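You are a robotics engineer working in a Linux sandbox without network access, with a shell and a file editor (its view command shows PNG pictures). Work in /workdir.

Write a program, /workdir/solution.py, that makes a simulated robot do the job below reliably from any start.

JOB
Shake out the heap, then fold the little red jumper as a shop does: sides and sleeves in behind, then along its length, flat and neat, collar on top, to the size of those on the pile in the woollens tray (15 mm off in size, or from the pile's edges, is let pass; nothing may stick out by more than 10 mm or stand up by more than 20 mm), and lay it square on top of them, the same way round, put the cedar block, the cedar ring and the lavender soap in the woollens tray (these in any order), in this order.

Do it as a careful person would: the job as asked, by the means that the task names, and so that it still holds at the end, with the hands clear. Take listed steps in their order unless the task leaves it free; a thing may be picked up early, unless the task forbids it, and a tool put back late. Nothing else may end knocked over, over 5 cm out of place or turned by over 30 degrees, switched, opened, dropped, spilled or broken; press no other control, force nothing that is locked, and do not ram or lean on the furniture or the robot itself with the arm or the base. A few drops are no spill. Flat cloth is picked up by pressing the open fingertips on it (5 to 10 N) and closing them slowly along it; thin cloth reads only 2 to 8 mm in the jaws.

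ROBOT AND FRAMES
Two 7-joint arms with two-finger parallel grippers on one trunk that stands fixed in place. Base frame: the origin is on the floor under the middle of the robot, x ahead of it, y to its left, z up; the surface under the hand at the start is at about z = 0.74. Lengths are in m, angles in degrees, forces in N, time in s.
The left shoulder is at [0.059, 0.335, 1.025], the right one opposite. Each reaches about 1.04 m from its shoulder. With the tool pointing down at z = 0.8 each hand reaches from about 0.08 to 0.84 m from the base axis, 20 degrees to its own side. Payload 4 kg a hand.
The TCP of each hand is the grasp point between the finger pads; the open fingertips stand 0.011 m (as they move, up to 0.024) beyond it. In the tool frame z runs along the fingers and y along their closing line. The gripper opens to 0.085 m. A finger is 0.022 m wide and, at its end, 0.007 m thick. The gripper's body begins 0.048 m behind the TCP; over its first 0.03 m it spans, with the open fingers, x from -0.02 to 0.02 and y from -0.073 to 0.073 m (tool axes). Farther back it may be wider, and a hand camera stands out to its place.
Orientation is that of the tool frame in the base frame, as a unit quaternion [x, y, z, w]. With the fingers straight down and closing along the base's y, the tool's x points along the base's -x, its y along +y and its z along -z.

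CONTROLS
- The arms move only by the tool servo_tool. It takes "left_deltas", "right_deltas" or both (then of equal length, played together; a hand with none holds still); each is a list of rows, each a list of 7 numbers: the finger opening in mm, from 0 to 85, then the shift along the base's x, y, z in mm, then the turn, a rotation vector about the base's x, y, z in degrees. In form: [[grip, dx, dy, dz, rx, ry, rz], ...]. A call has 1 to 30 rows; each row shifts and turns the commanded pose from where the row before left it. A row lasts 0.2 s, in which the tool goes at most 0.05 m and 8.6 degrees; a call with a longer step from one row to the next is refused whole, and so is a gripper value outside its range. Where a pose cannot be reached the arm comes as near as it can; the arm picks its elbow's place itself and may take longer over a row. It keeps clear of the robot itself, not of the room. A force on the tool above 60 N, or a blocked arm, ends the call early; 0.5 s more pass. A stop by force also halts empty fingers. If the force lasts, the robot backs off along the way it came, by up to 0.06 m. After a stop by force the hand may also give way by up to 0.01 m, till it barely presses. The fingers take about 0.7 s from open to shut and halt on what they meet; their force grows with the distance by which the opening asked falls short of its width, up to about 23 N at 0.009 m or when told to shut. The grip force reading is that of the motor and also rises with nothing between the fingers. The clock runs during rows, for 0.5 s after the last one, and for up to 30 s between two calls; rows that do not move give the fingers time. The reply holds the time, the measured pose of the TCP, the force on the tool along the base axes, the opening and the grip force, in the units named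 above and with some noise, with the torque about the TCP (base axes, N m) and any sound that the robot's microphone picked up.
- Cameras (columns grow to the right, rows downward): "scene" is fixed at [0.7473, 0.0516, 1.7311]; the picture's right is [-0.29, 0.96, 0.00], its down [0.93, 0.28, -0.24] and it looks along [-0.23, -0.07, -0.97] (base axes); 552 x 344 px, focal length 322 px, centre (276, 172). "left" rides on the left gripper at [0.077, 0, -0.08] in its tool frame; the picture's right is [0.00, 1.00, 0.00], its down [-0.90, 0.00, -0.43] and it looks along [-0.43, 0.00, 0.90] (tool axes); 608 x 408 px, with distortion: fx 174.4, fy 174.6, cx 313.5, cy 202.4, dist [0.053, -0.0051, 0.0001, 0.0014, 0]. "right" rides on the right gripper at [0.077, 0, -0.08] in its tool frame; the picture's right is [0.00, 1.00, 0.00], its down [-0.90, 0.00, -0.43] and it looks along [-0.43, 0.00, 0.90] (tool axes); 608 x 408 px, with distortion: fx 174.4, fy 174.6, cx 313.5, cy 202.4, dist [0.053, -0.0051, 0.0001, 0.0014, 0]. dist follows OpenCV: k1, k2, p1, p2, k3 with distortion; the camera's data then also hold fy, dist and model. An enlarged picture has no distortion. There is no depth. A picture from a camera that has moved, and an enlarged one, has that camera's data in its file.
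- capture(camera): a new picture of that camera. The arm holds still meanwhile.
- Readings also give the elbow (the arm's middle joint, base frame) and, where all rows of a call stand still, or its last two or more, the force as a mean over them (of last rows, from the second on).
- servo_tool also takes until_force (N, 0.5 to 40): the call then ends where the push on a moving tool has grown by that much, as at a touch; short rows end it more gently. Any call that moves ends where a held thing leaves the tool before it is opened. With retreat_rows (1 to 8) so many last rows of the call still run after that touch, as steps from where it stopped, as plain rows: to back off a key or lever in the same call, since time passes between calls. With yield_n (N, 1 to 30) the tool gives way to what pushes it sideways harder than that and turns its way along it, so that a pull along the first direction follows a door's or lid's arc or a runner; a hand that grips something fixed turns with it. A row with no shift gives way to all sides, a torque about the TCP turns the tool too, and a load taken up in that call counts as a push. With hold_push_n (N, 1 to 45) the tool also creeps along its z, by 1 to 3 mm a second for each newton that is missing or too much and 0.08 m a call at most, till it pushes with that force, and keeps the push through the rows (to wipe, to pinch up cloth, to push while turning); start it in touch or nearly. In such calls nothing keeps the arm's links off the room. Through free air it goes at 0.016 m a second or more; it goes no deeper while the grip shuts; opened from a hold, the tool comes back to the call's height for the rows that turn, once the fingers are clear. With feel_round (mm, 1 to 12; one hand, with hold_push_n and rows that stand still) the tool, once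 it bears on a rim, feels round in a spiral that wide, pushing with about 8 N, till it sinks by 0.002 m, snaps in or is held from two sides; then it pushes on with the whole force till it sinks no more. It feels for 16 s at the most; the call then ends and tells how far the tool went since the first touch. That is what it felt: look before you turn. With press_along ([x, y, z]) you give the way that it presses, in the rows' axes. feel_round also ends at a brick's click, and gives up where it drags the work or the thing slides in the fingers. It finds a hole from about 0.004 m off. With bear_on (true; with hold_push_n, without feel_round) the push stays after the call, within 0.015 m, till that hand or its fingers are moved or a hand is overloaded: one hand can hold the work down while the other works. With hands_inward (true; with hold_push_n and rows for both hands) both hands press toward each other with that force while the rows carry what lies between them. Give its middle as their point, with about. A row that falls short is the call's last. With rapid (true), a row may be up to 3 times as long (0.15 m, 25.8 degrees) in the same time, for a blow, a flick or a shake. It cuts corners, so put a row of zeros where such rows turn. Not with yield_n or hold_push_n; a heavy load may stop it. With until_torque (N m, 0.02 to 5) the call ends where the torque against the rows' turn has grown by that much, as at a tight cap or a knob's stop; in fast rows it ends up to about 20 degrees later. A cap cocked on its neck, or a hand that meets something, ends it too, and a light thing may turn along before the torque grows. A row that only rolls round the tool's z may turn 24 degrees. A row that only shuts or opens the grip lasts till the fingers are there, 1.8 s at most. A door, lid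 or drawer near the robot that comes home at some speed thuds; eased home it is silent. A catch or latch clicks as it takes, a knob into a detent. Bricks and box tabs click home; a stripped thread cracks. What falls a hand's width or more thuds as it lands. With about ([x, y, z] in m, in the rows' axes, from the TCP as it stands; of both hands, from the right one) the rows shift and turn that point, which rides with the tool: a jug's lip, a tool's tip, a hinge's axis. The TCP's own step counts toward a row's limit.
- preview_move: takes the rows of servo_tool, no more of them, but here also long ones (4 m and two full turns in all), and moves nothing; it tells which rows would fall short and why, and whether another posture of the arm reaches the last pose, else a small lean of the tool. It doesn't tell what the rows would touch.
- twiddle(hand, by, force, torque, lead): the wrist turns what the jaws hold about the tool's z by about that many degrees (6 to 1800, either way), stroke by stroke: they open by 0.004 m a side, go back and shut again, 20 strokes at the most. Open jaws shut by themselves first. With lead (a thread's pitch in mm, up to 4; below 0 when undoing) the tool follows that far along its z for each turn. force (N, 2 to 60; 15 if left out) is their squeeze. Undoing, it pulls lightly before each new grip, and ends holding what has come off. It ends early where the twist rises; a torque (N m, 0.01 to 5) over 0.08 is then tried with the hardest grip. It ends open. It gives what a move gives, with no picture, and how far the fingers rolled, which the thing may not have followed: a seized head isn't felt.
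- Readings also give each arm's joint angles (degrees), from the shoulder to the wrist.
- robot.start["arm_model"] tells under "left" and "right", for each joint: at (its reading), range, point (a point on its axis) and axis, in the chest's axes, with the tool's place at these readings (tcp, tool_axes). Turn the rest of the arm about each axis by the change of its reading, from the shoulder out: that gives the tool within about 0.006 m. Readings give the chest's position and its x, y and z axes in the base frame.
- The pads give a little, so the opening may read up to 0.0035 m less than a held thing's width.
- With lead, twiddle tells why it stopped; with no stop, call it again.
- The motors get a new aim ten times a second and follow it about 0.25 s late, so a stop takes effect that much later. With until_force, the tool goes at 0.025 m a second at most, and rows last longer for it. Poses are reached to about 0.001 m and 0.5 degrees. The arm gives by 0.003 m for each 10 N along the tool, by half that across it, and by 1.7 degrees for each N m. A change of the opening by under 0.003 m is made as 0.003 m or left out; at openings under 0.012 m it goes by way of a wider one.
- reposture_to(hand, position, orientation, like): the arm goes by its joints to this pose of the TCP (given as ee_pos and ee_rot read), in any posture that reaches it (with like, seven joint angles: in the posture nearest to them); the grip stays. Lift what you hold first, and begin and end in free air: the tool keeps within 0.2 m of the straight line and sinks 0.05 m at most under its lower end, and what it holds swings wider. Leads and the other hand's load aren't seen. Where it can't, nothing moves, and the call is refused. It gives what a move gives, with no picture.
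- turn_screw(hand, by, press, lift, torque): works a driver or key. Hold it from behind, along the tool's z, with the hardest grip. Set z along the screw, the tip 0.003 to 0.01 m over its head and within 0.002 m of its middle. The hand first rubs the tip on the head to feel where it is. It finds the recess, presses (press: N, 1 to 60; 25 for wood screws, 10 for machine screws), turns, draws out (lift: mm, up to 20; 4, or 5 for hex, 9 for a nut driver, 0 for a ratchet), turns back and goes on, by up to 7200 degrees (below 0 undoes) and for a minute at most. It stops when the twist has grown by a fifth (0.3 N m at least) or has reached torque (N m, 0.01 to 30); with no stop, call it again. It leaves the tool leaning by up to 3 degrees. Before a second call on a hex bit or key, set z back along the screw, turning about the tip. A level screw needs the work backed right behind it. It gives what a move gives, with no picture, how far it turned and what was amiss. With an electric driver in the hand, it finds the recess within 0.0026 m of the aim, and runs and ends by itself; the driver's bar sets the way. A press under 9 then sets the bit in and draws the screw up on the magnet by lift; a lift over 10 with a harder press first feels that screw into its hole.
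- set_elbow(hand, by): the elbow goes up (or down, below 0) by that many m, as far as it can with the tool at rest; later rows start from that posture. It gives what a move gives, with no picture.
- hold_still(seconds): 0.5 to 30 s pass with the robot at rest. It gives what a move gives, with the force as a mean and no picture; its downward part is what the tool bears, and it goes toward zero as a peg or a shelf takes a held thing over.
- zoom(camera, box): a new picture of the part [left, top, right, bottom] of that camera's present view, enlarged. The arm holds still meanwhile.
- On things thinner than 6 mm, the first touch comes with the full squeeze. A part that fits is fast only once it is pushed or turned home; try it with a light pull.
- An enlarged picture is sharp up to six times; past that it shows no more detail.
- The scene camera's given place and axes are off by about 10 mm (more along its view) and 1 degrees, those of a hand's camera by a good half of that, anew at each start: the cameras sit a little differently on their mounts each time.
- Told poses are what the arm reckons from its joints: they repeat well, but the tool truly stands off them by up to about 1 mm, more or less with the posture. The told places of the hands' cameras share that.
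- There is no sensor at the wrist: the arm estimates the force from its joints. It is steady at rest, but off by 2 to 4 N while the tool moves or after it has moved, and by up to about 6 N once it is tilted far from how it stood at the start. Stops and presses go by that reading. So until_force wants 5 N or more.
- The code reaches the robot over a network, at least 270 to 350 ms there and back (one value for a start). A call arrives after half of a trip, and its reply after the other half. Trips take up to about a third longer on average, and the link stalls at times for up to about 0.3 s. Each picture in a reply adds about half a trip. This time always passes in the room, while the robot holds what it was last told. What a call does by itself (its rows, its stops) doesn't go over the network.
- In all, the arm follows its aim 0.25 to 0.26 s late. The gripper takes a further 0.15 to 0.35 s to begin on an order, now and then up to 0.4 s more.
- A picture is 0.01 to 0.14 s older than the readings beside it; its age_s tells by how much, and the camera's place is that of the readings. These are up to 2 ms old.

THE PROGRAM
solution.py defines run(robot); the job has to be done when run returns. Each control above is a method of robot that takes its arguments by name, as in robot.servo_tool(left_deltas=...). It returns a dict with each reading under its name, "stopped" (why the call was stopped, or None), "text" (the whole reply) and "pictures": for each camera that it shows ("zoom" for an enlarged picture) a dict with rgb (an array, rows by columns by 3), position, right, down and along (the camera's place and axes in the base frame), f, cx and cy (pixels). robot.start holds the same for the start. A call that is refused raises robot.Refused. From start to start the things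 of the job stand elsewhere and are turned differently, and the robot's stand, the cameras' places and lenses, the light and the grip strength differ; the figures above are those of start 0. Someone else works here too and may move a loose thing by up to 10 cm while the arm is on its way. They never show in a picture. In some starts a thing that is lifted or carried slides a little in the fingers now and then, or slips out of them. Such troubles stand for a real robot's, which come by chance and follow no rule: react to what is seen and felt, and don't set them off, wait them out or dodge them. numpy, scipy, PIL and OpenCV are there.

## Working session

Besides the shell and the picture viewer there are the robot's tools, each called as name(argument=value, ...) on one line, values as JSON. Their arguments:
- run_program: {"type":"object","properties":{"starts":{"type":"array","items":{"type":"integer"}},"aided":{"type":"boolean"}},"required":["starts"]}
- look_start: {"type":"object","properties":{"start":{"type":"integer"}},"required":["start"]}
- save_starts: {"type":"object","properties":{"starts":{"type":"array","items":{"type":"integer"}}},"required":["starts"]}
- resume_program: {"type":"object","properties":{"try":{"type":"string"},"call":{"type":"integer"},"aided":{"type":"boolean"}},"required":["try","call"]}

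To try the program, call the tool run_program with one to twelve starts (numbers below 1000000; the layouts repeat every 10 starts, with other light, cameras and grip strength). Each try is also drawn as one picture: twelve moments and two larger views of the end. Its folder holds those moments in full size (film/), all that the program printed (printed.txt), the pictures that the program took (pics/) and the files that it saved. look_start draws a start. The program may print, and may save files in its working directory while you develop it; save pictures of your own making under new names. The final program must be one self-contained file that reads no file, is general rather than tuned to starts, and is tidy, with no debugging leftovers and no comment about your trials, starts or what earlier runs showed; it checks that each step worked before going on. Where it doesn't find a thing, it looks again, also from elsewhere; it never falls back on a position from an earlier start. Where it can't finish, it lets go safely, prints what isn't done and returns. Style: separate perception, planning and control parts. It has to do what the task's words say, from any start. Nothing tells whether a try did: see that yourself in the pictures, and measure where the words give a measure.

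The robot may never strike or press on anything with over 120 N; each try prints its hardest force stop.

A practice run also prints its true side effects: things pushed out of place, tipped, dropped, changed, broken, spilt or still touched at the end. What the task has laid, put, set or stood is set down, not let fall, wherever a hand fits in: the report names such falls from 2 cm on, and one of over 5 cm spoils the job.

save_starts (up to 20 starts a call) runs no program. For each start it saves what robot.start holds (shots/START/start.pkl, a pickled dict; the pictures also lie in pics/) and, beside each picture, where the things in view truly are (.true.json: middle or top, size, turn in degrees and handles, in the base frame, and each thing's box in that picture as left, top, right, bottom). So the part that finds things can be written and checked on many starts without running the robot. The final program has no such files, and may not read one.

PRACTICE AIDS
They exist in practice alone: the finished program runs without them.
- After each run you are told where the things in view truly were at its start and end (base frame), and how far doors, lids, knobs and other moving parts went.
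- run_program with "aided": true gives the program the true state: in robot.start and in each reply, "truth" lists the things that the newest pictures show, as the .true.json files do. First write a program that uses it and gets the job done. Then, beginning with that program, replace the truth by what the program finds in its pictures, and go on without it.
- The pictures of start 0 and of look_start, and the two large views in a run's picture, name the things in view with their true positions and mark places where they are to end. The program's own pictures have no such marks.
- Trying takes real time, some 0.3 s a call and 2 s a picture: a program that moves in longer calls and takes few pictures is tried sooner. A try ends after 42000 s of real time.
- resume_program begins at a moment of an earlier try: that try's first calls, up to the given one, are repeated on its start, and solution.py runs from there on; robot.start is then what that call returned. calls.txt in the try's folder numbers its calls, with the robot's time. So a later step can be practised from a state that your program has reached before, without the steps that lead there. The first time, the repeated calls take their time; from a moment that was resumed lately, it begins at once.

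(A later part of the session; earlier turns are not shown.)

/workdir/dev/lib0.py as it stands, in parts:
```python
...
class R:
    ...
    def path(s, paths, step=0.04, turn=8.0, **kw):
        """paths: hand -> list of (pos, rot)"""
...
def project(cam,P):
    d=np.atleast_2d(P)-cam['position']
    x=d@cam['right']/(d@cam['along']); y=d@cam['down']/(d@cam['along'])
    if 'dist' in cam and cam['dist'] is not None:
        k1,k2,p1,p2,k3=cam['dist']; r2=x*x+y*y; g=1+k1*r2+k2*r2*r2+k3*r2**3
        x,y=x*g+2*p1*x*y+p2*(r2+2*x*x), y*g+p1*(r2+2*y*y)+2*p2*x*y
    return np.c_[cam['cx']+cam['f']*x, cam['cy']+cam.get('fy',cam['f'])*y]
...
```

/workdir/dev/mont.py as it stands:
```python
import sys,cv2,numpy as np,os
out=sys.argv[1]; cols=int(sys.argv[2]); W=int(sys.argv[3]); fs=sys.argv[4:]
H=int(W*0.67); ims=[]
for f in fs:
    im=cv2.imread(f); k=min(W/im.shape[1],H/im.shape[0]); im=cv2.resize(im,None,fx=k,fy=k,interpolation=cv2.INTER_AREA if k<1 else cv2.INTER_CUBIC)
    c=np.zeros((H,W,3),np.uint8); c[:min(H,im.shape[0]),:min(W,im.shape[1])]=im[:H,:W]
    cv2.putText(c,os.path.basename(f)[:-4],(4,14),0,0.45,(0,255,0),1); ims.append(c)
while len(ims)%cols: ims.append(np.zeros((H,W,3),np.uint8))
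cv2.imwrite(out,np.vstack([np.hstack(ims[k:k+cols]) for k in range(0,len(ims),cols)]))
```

```bash
cd /workdir; cut -c1-230 runs/004_start0/log.txt; ls runs/004_start0/pics/*.png; python3 dev/mont.py dev/m.png 3 600 $(ls runs/004_start0/pics/*.png | tail -n +5)
```

```text
[1] reposture_to real 17s sim 9.0 L[0.4858, 0.2436, 1.0751] w0.0851 F[0.1, 0.0, -0.4] R[0.4398, -0.3303, 1.0805] w0.0851 F[-0.3, -0.5, -1.1] 
[2] reposture_to real 8s sim 12.9 L[0.42, 0.02, 1.05] w0.0851 F[-3.7, -0.1, -3.3] R[0.4398, -0.3302, 1.0804] w0.0851 F[0.2, -0.4, -1.7] 
[-34.4, 29.2, -60.8, 111.3, -41.9, 40.8, 101.0] [-49.3, 21.1, -69.1, 88.3, 19.6, 84.0, -20.3]
[3] capture {'camera': 'right'} real 2s
     TRUTH [[0.484, -0.216, 0.745], [0.559, -0.398, 0.743], [0.496, -0.355, 0.748], [0.416, -0.318, 0.743]] neck [0.537, -0.288, 0.741] open 0.2 top 0.828
heap [ 0.467 -0.343]
[4] servo_tool real 20s sim 15.8 L[0.42, 0.02, 1.0499] w0.0851 F[-4.5, 0.1, -2.2] R[0.4669, -0.342, 0.7843] w0.0851 F[0.4, -0.7, 1.1] 
[5] servo_tool real 95s sim 18.4 L[0.42, 0.02, 1.0499] w0.0851 F[-3.6, 0.0, -2.0] R[0.4674, -0.3423, 0.785] w0.009 F[-0.5, -0.8, 1.0] 
[6] servo_tool real 231s sim 23.8 L[0.42, 0.02, 1.0499] w0.0851 F[-2.8, 0.1, -2.6] R[0.4201, -0.2695, 1.4199] w0.009 F[-0.5, 0.2, -1.5] 
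[7] capture {'camera': 'left'} real 15s
     TRUTH [[0.348, -0.284, 1.03], [0.529, -0.269, 1.096], [0.46, -0.258, 1.231], [0.415, -0.279, 1.195]] neck [0.452, -0.197, 1.235] open 0.11 top 1.445
lowest [ 0.355 -0.256  1.026] L 0.3943747974374907
[8] servo_tool real 129s sim 28.0 L[0.42, 0.0199, 1.0499] w0.0851 F[-2.2, 0.7, 0.0] R[0.4204, -0.4695, 0.9349] w0.009 F[-0.5, -1.5, -1.3] 
[9] capture {'camera': 'left'} real 14s
     TRUTH [[0.353, -0.282, 0.745], [0.497, -0.296, 0.746], [0.444, -0.442, 0.741], [0.38, -0.408, 0.741]] neck [0.395, -0.442, 0.742] open 0.22 top 0.955
A [ 0.384 -0.275] [0.002 1.   ]
[10] servo_tool real 139s sim 33.4 L[0.3836, -0.2682, 0.7663] w0.0058 F[-4.1, -0.1, 4.4] R[0.4203, -0.4695, 0.935] w0.009 F[-0.2, -0.7, -1.4] 
[11] servo_tool real 131s sim 38.7 L[0.4206, -0.4003, 1.5206] w0.0051 F[-4.4, 0.8, -2.6] R[0.4001, -0.6802, 0.9797] w0.0848 F[-1.3, -0.1, 1.0] 
[12] capture {'camera': 'right'} real 10s
     TRUTH [[0.43, -0.425, 1.53], [0.498, -0.426, 0.814], [0.407, -0.396, 1.024], [0.499, -0.39, 1.324]] neck [0.497, -0.399, 1.158] open 0.1 top 1.545
lowest [ 0.481 -0.424  0.798] L 0.7219214793149427
[13] servo_tool real 56s sim 41.5 L[0.4198, -0.2202, 1.2821] w0.0048 F[-3.8, -0.8, -2.4] R[0.4, -0.6803, 0.9796] w0.0848 F[0.0, -1.2, 0.3] 
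[14] capture {'camera': 'right'} real 11s
     TRUTH [[0.433, -0.244, 1.282], [0.49, -0.43, 0.744], [0.424, -0.25, 0.771], [0.49, -0.212, 1.071]] neck [0.501, -0.244, 0.907] open 0.15 top 1.298
B [ 0.456 -0.438] [ 0.274 -0.962]
[15] servo_tool real 219s sim 47.1 L[0.4198, -0.2194, 1.2822] w0.0048 F[-3.0, 1.3, -2.8] R[0.46, -0.4428, 0.7668] w0.0077 F[1.2, -0.7, 9.8] 
[16] servo_tool real 133s sim 50.3 L[0.4501, -0.1802, 1.1508] w0.0048 F[-1.8, -0.7, -2.7] R[0.4498, -0.842, 1.15] w0.007 F[-0.8, 0.0, -1.3] 
[17] capture {'camera': 'scene'} real 29s
     TRUTH [[0.453, -0.192, 1.126], [0.46, -0.85, 1.123], [0.457, -0.701, 0.976], [0.466, -0.376, 0.976]] neck [0.459, -0.538, 0.92] open 0.19 top 1.158
[18] servo_tool real 205s sim 55.8 L[0.4497, -0.1822, 1.1502] w0.0048 F[-2.3, -2.8, -0.8] R[0.4509, -0.9305, 1.1496] w0.007 F[-0.1, 2.7, -1.8] stopped in row 21 (right hand): the force on the tool changed by as much as was asked; 
     text: ["stopped in row 21 (right hand): the force on the tool changed by as much as was asked; the commanded pose now lies on the row's line, as far along as the tool got"]
     SHORT right [ 0.45  -0.962  1.15 ] [ 0.451 -0.93   1.15 ] 3.2 [-75.7, 54.4, -89.1, 38.4, 77.5, 90.3, 124.7]
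span 0.7383
[19] zoom {'camera': 'scene', 'box': [0, 0, 265, 171]} real 13s
     TRUTH [[0.453, -0.194, 1.125], [0.463, -0.943, 1.126], [0.461, -0.746, 1.031], [0.468, -0.42, 1.04]] neck [0.46, -0.582, 0.989] open 0.17 top 1.162
drag
[20] servo_tool real 131s sim 59.5 L[0.3602, -0.179, 0.7917] w0.0048 F[-0.5, -1.7, -0.5] R[0.3612, -0.9181, 0.7893] w0.007 F[0.5, 1.3, -0.8] 
[21] servo_tool real 50s sim 63.9 L[0.4195, 0.0213, 1.0508] w0.0851 F[-3.5, -0.4, -1.9] R[0.4196, -0.5501, 1.2003] w0.0851 F[-0.5, 0.4, -0.7] 
[22] capture {'camera': 'right'} real 2s
     TRUTH [[0.339, -0.261, 0.744], [0.38, -0.931, 0.745], [0.461, -0.758, 0.742], [0.432, -0.457, 0.747]] neck [0.495, -0.593, 0.746] open 0.6 top 0.772
[23] zoom {'camera': 'right', 'box': [203, 141, 450, 237]} real 2s
     TRUTH [[0.339, -0.261, 0.744], [0.38, -0.931, 0.745], [0.461, -0.758, 0.742], [0.432, -0.457, 0.747]] neck [0.495, -0.593, 0.746] open 0.6 top 0.772
[24] zoom {'camera': 'scene', 'box': [19, 40, 239, 150]} real 2s
     TRUTH [[0.339, -0.261, 0.744], [0.38, -0.931, 0.745], [0.461, -0.758, 0.742], [0.432, -0.457, 0.747]] neck [0.495, -0.593, 0.746] open 0.6 top 0.772
runs/004_start0/pics/000_left.png
runs/004_start0/pics/000_right.png
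runs/004_start0/pics/000_scene.png
runs/004_start0/pics/004_right.png
runs/004_start0/pics/010_left.png
runs/004_start0/pics/012_left.png
runs/004_start0/pics/017_right.png
runs/004_start0/pics/019_right.png
runs/004_start0/pics/023_scene.png
runs/004_start0/pics/026_zoom.png
runs/004_start0/pics/030_right.png
runs/004_start0/pics/031_zoom.png
runs/004_start0/pics/032_zoom.png
```

View /workdir/dev/m.png

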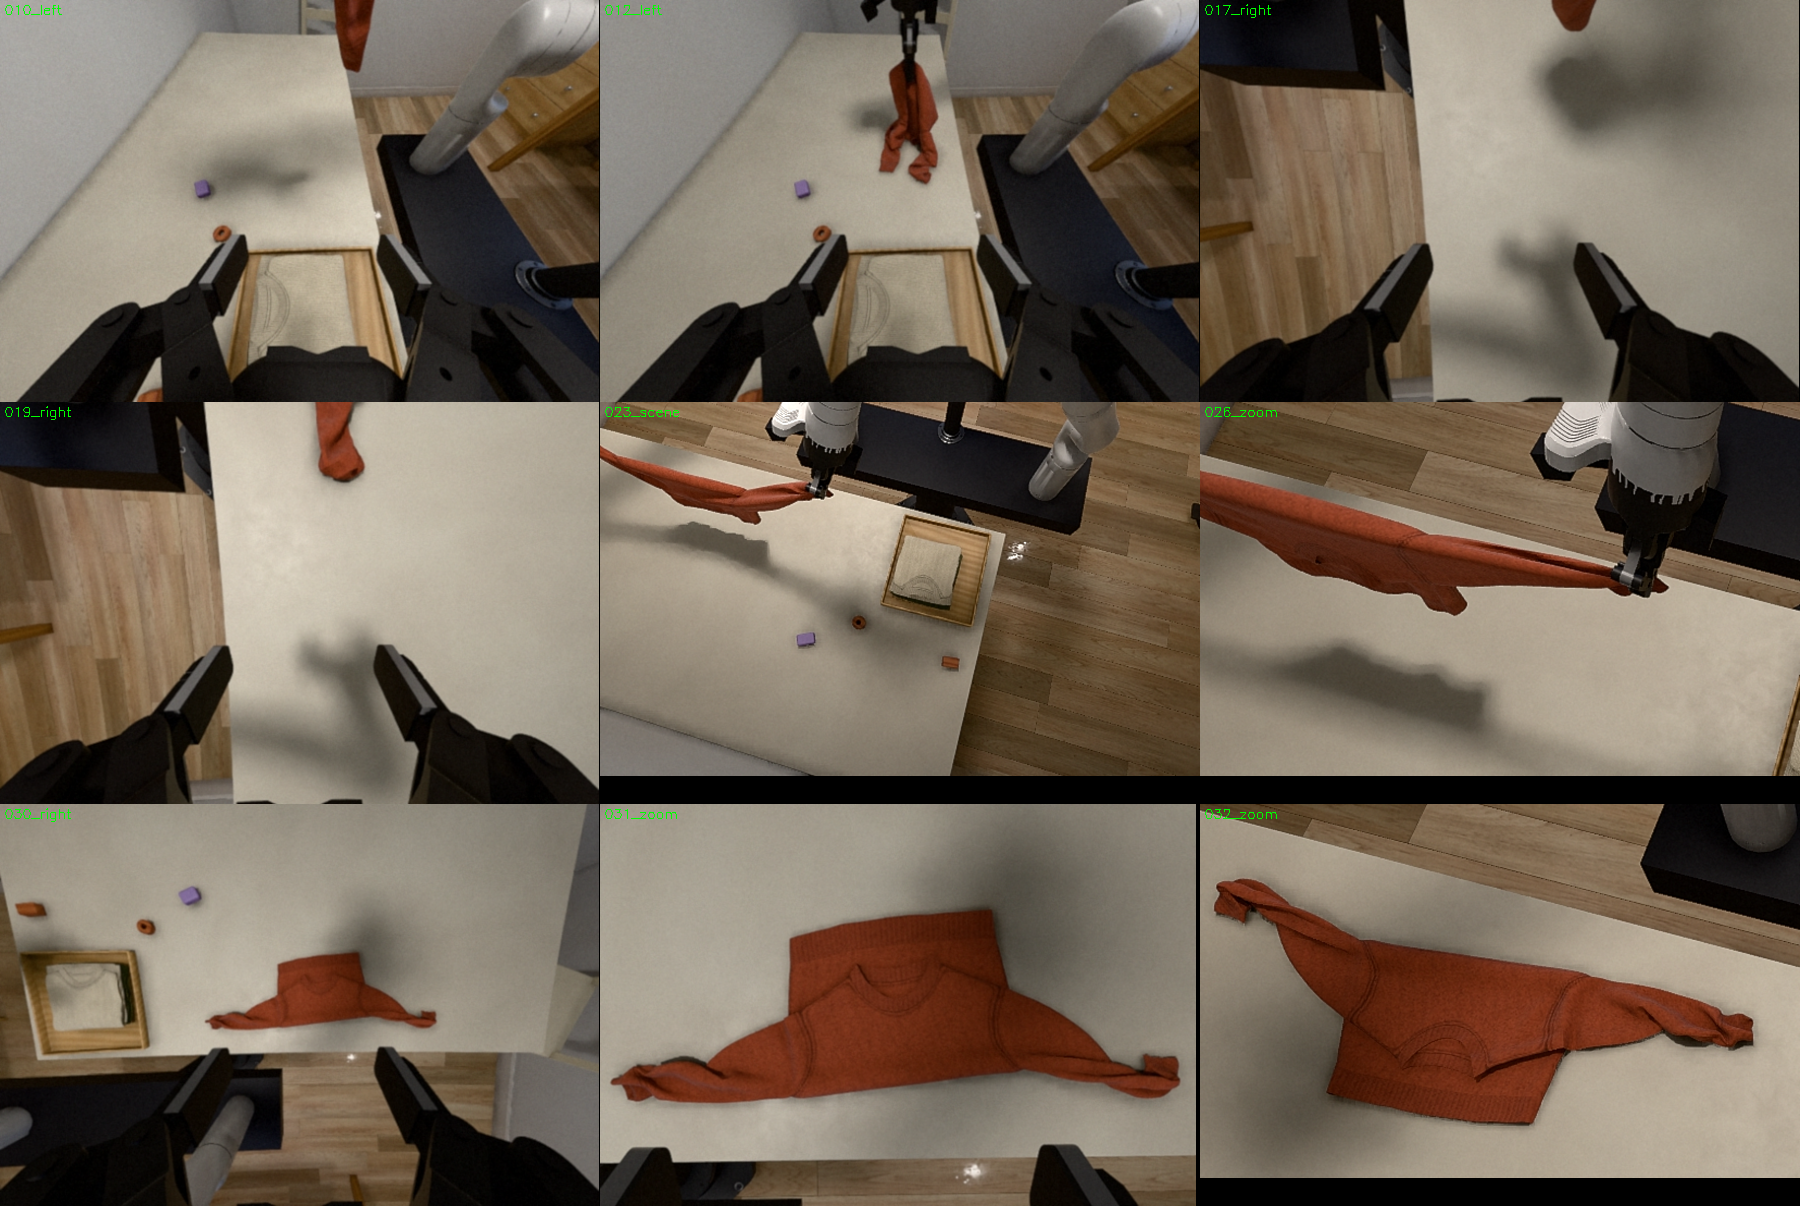

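```bash
cd /workdir; cat > dev/util.py <<'EOF'
import json,cv2,numpy as np,os,sys,glob
def load(f):
    c=json.load(open(f[:-4]+'.json')); c={k:(np.array(v) if isinstance(v,list) else v) for k,v in c.items()}; c['rgb']=cv2.imread(f)[:,:,::-1].copy(); return c
sys.path.insert(0,'/workdir/dev')
from lib0 import project
def rect(c,x0,x1,y0,y1,res=0.001,z=0.745,grid=0.05,gain=1.0):
    xs=np.arange(x1,x0,-res); ys=np.arange(y1,y0,-res); X,Y=np.meshgrid(xs,ys,indexing='ij')
    u=project(c,np.c_[X.ravel(),Y.ravel(),np.full(X.size,z)]).astype(np.float32)
    im=cv2.remap(c['rgb'][:,:,::-1],u[:,0].reshape(X.shape),u[:,1].reshape(X.shape),cv2.INTER_CUBIC)
    im=np.clip(im*gain,0,255).astype(np.uint8)
    if grid:
        for x in np.arange(np.ceil(x0/grid)*grid,x1,grid):
            r=int(round((x1-x)/res)); cv2.putText(im,f'{x:.2f}',(0,r),0,.35,(255,0,0))
            for y in np.arange(np.ceil(y0/grid)*grid,y1,grid):
                q=int(round((y1-y)/res)); cv2.drawMarker(im,(q,r),(0,255,0),cv2.MARKER_CROSS,5); cv2.putText(im,f'{y:.2f}',(q-15,10),0,.35,(255,0,0))
    return im
EOF
python3 - <<'EOF'
import sys; sys.path.insert(0,'/workdir/dev')
from util import *
a=rect(load('runs/004_start0/pics/031_zoom.png'),0.3,0.62,-1,-0.2,0.0005,gain=1.4); b=rect(load('runs/004_start0/pics/032_zoom.png'),0.3,0.62,-1,-0.2,0.0005,gain=1.4)
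cv2.imwrite('dev/m2.png',np.vstack([a,b]))
EOF
for s in 1 5 8; do echo == $s; grep -v text: runs/004_start$s/log.txt | sed -n '9,40p' | sed 's/F\[[^]]*\]//g' | cut -c1-170; done
python3 dev/mont.py dev/m.png 4 450 $(for s in 1 5 8; do ls runs/004_start$s/pics/*.png | sed -n '5,8p'; done)
```

```text
== 1
[6] servo_tool real 239s sim 24.6 L[0.4201, 0.0198, 1.05] w0.0853  R[0.4201, -0.2702, 1.4209] w0.0105  
[7] capture {'camera': 'left'} real 13s
     TRUTH [[0.353, -0.226, 1.029], [0.483, -0.19, 1.184], [0.474, -0.284, 1.374], [0.415, -0.28, 1.214]] neck [0.482, -0.239, 1.318] open 0.11 top 1.458
lowest [ 0.37  -0.262  1.021] L 0.3991532628960508
[8] servo_tool real 107s sim 28.1 L[0.4201, 0.0199, 1.0499] w0.0853  R[0.4204, -0.4702, 0.9392] w0.0105  
[9] capture {'camera': 'left'} real 9s
     TRUTH [[0.339, -0.235, 0.746], [0.44, -0.328, 0.747], [0.441, -0.486, 0.869], [0.361, -0.5, 0.748]] neck [0.437, -0.438, 0.817] open 0.22 top 0.966
A [ 0.351 -0.26 ] [0.108 0.994]
[10] servo_tool real 132s sim 34.0 L[0.3514, -0.2548, 0.7672] w0.0041  R[0.4203, -0.4698, 0.939] w0.0105  
[11] servo_tool real 95s sim 38.0 L[0.4215, -0.4, 1.5209] w0.0035  R[0.3997, -0.6806, 0.9797] w0.0853  
[12] capture {'camera': 'right'} real 9s
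     TRUTH [[0.424, -0.412, 1.502], [0.487, -0.431, 0.799], [0.38, -0.387, 1.012], [0.489, -0.403, 1.298]] neck [0.471, -0.422, 1.135] open 0.1 top 1.542
lowest [ 0.482 -0.425  0.761] L 0.7589473910065295
[13] servo_tool real 52s sim 40.5 L[0.4218, -0.2176, 1.3188] w0.0035  R[0.3995, -0.6805, 0.98] w0.0853  
[14] capture {'camera': 'right'} real 9s
     TRUTH [[0.423, -0.225, 1.298], [0.492, -0.458, 0.745], [0.412, -0.223, 0.795], [0.493, -0.22, 1.085]] neck [0.493, -0.256, 0.924] open 0.17 top 1.334
B [ 0.471 -0.451] [ 0.323 -0.946]
[15] servo_tool real 97s sim 45.0 L[0.4204, -0.2203, 1.3193] w0.0035  R[0.4735, -0.4551, 0.7631] w0.0481  stopped in row 10 (right hand): the held thing left the tool; th
[16] servo_tool real 168s sim 48.8 L[0.4508, -0.1806, 1.1504] w0.0035  R[0.4501, -0.8793, 1.1492] w0.0  
[17] capture {'camera': 'scene'} real 14s
     TRUTH [[0.449, -0.163, 1.136], [0.493, -0.457, 0.745], [0.409, -0.212, 0.741], [0.506, -0.199, 0.883]] neck [0.477, -0.199, 0.751] open 0.22 top 1.155
[18] servo_tool real 227s sim 55.2 L[0.4507, -0.1806, 1.1505] w0.0035  R[0.4493, -0.9989, 1.1489] w0.0  
span 0.8089473910065297
[19] zoom {'camera': 'scene', 'box': [31, 192, 264, 344]} real 16s
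     TRUTH [[0.449, -0.163, 1.136], [0.493, -0.457, 0.745], [0.409, -0.212, 0.741], [0.506, -0.2, 0.883]] neck [0.477, -0.199, 0.751] open 0.22 top 1.155
fling
[20] servo_tool real 100s sim 58.9 L[0.3797, -0.1803, 0.7904] w0.0035  R[0.3807, -0.988, 0.7888] w0.0  
[21] servo_tool real 97s sim 64.6 L[0.4208, 0.0195, 1.0502] w0.0848  R[0.4182, -0.5516, 1.1989] w0.0853  
[22] capture {'camera': 'right'} real 2s
     TRUTH [[0.366, -0.184, 0.743], [0.493, -0.457, 0.745], [0.406, -0.214, 0.741], [0.545, -0.233, 0.741]] neck [0.473, -0.202, 0.744] open 0.3 top 0.802
[23] zoom {'camera': 'right', 'box': [158, 138, 300, 228]} real 2s
     TRUTH [[0.366, -0.184, 0.743], [0.493, -0.457, 0.745], [0.406, -0.214, 0.741], [0.545, -0.233, 0.741]] neck [0.473, -0.202, 0.744] open 0.3 top 0.802
== 5
[6] servo_tool real 262s sim 24.0 L[0.4196, 0.0201, 1.05] w0.0851  R[0.4204, -0.2706, 1.4202] w0.0099  
[7] capture {'camera': 'left'} real 14s
     TRUTH [[0.484, -0.304, 1.084], [0.376, -0.314, 1.136], [0.446, -0.248, 1.356], [0.482, -0.244, 1.324]] neck [0.419, -0.291, 1.329] open 0.1 top 1.444
lowest [ 0.491 -0.253  1.09 ] L 0.3296119693203059
[8] servo_tool real 131s sim 28.5 L[0.4197, 0.0201, 1.0499] w0.0851  R[0.4204, -0.4704, 0.8703] w0.0099  
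[9] capture {'camera': 'left'} real 15s
     TRUTH [[0.485, -0.31, 0.744], [0.359, -0.334, 0.742], [0.404, -0.455, 0.8], [0.431, -0.445, 0.743]] neck [0.375, -0.486, 0.794] open 0.22 top 0.903
A [ 0.537 -0.308] [0.5   0.866]
[10] servo_tool real 104s sim 32.9 L[0.5324, -0.2833, 0.8132] w0.0693  R[0.4206, -0.4708, 0.8706] w0.0099  
     SHORT left [ 0.541 -0.301  0.763] [ 0.532 -0.283  0.813] 3.1 [43.7, 83.5, -21.3, 2.6, 0.2, 87.1, 73.0]
[11] servo_tool real 58s sim 35.4 L[0.5307, -0.2813, 0.8465] w0.0  R[0.4205, -0.4709, 0.8703] w0.0851  
     SHORT left [ 0.42 -0.4   1.52] [ 0.531 -0.281  0.847] 92.0 [43.9, 80.9, -16.6, 2.1, -4.1, 89.7, 72.2]
     SHORT right [ 0.4  -0.68  0.98] [ 0.42  -0.471  0.87 ] 91.7 [-65.7, 47.1, -72.7, 111.0, 51.4, 63.8, -29.2]
[12] capture {'camera': 'right'} real 8s
     TRUTH [[0.485, -0.31, 0.744], [0.359, -0.334, 0.742], [0.399, -0.451, 0.757], [0.43, -0.454, 0.742]] neck [0.384, -0.505, 0.741] open 0.27 top 0.814
lowest [  0.438  -0.424 -10.619] L 12.138638412077354
[13] servo_tool real 6s sim 37.9 L[0.5263, -0.2843, 0.8674] w0.0  R[0.4205, -0.4709, 0.8703] w0.0851  
     SHORT left [ 0.42 -0.22  1.34] [ 0.526 -0.284  0.867] 79.9 [44.2, 79.3, -16.7, 2.2, -4.3, 90.5, 71.4]
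[14] capture {'camera': 'right'} real 2s
     TRUTH [[0.485, -0.31, 0.744], [0.359, -0.334, 0.742], [0.399, -0.451, 0.757], [0.43, -0.454, 0.742]] neck [0.384, -0.505, 0.741] open 0.27 top 0.814
B [ 0.414 -0.536] [-0.035 -0.999]
[15] servo_tool real 138s sim 45.1 L[0.526, -0.2839, 0.8681] w0.0  R[0.4142, -0.544, 0.7707] w0.0147  
[16] servo_tool real 200s sim 48.9 L[0.5239, -0.2805, 0.8776] w0.0  R[0.4138, -0.9018, 0.8712] w0.0108  
     SHORT left [ 0.511 -0.264  0.923] [ 0.524 -0.281  0.878] 5.3 [42.7, 73.5, -18.0, 14.2, -2.8, 83.9, 70.6]
     SHORT right [ 0.421 -2.853  0.919] [ 0.414 -0.902  0.871] 23.9 [-62.7, 78.6, -78.6, 6.2, 71.0, 108.3, 143.1]
[17] capture {'camera': 'scene'} real 11s
     TRUTH [[0.462, -0.599, 0.744], [0.344, -0.7, 0.742], [0.399, -0.829, 0.812], [0.421, -0.833, 0.761]] neck [0.417, -0.862, 0.814] open 0.25 top 0.888
[18] servo_tool real 57s sim 50.8 L[0.5239, -0.2805, 0.8775] w0.0  R[0.4128, -0.9047, 0.8709] w0.0108  
     SHORT right [ 0.414 -1.052  0.875] [ 0.413 -0.905  0.871] 1.7 [-60.8, 79.1, -77.9, 1.1, 71.6, 109.1, 146.2]
span 0.6155125816282105
[19] zoom {'camera': 'scene', 'box': [0, 0, 241, 180]} real 14s
     TRUTH [[0.462, -0.6, 0.744], [0.344, -0.701, 0.742], [0.398, -0.832, 0.812], [0.42, -0.835, 0.76]] neck [0.416, -0.865, 0.814] open 0.25 top 0.888
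== 8
[6] servo_tool real 221s sim 24.0 L[0.4196, 0.0204, 1.0496] w0.0853  R[0.4205, -0.2696, 1.4205] w0.0081  
[7] capture {'camera': 'left'} real 12s
     TRUTH [[0.426, -0.35, 1.05], [0.372, -0.304, 1.07], [0.435, -0.227, 1.223], [0.514, -0.299, 1.225]] neck [0.427, -0.296, 1.236] open 0.1 top 1.443
lowest [ 0.432 -0.27   1.068] L 0.35160697208604863
[8] servo_tool real 114s sim 27.9 L[0.4195, 0.0203, 1.0495] w0.0853  R[0.4193, -0.4692, 0.8908] w0.0081  
[9] capture {'camera': 'left'} real 10s
     TRUTH [[0.433, -0.359, 0.744], [0.371, -0.302, 0.743], [0.395, -0.382, 0.753], [0.494, -0.432, 0.741]] neck [0.394, -0.43, 0.741] open 0.19 top 0.914
A [ 0.406 -0.309] [-0.438  0.899]
[10] servo_tool real 180s sim 34.3 L[0.4035, -0.3036, 0.7669] w0.0052  R[0.4198, -0.4697, 0.8915] w0.0081  
[11] servo_tool real 112s sim 38.4 L[0.4209, -0.3999, 1.5218] w0.0052  R[0.3996, -0.6798, 0.9804] w0.0847  
[12] capture {'camera': 'right'} real 8s
     TRUTH [[0.375, -0.41, 0.855], [0.416, -0.418, 1.492], [0.366, -0.412, 1.379], [0.442, -0.342, 1.079]] neck [0.367, -0.379, 1.215] open 0.1 top 1.554
lowest [nan nan nan] L nan
[13] servo_tool real 58s sim 41.0 L[0.4207, -0.2203, 1.3412] w0.0052  R[0.3997, -0.6796, 0.9798] w0.0847  
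[14] capture {'camera': 'right'} real 10s
     TRUTH [[0.465, -0.373, 0.748], [0.411, -0.23, 1.304], [0.408, -0.309, 1.194], [0.382, -0.249, 0.881]] neck [0.397, -0.319, 1.027] open 0.11 top 1.367
B [ 0.454 -0.365] [nan nan]
```

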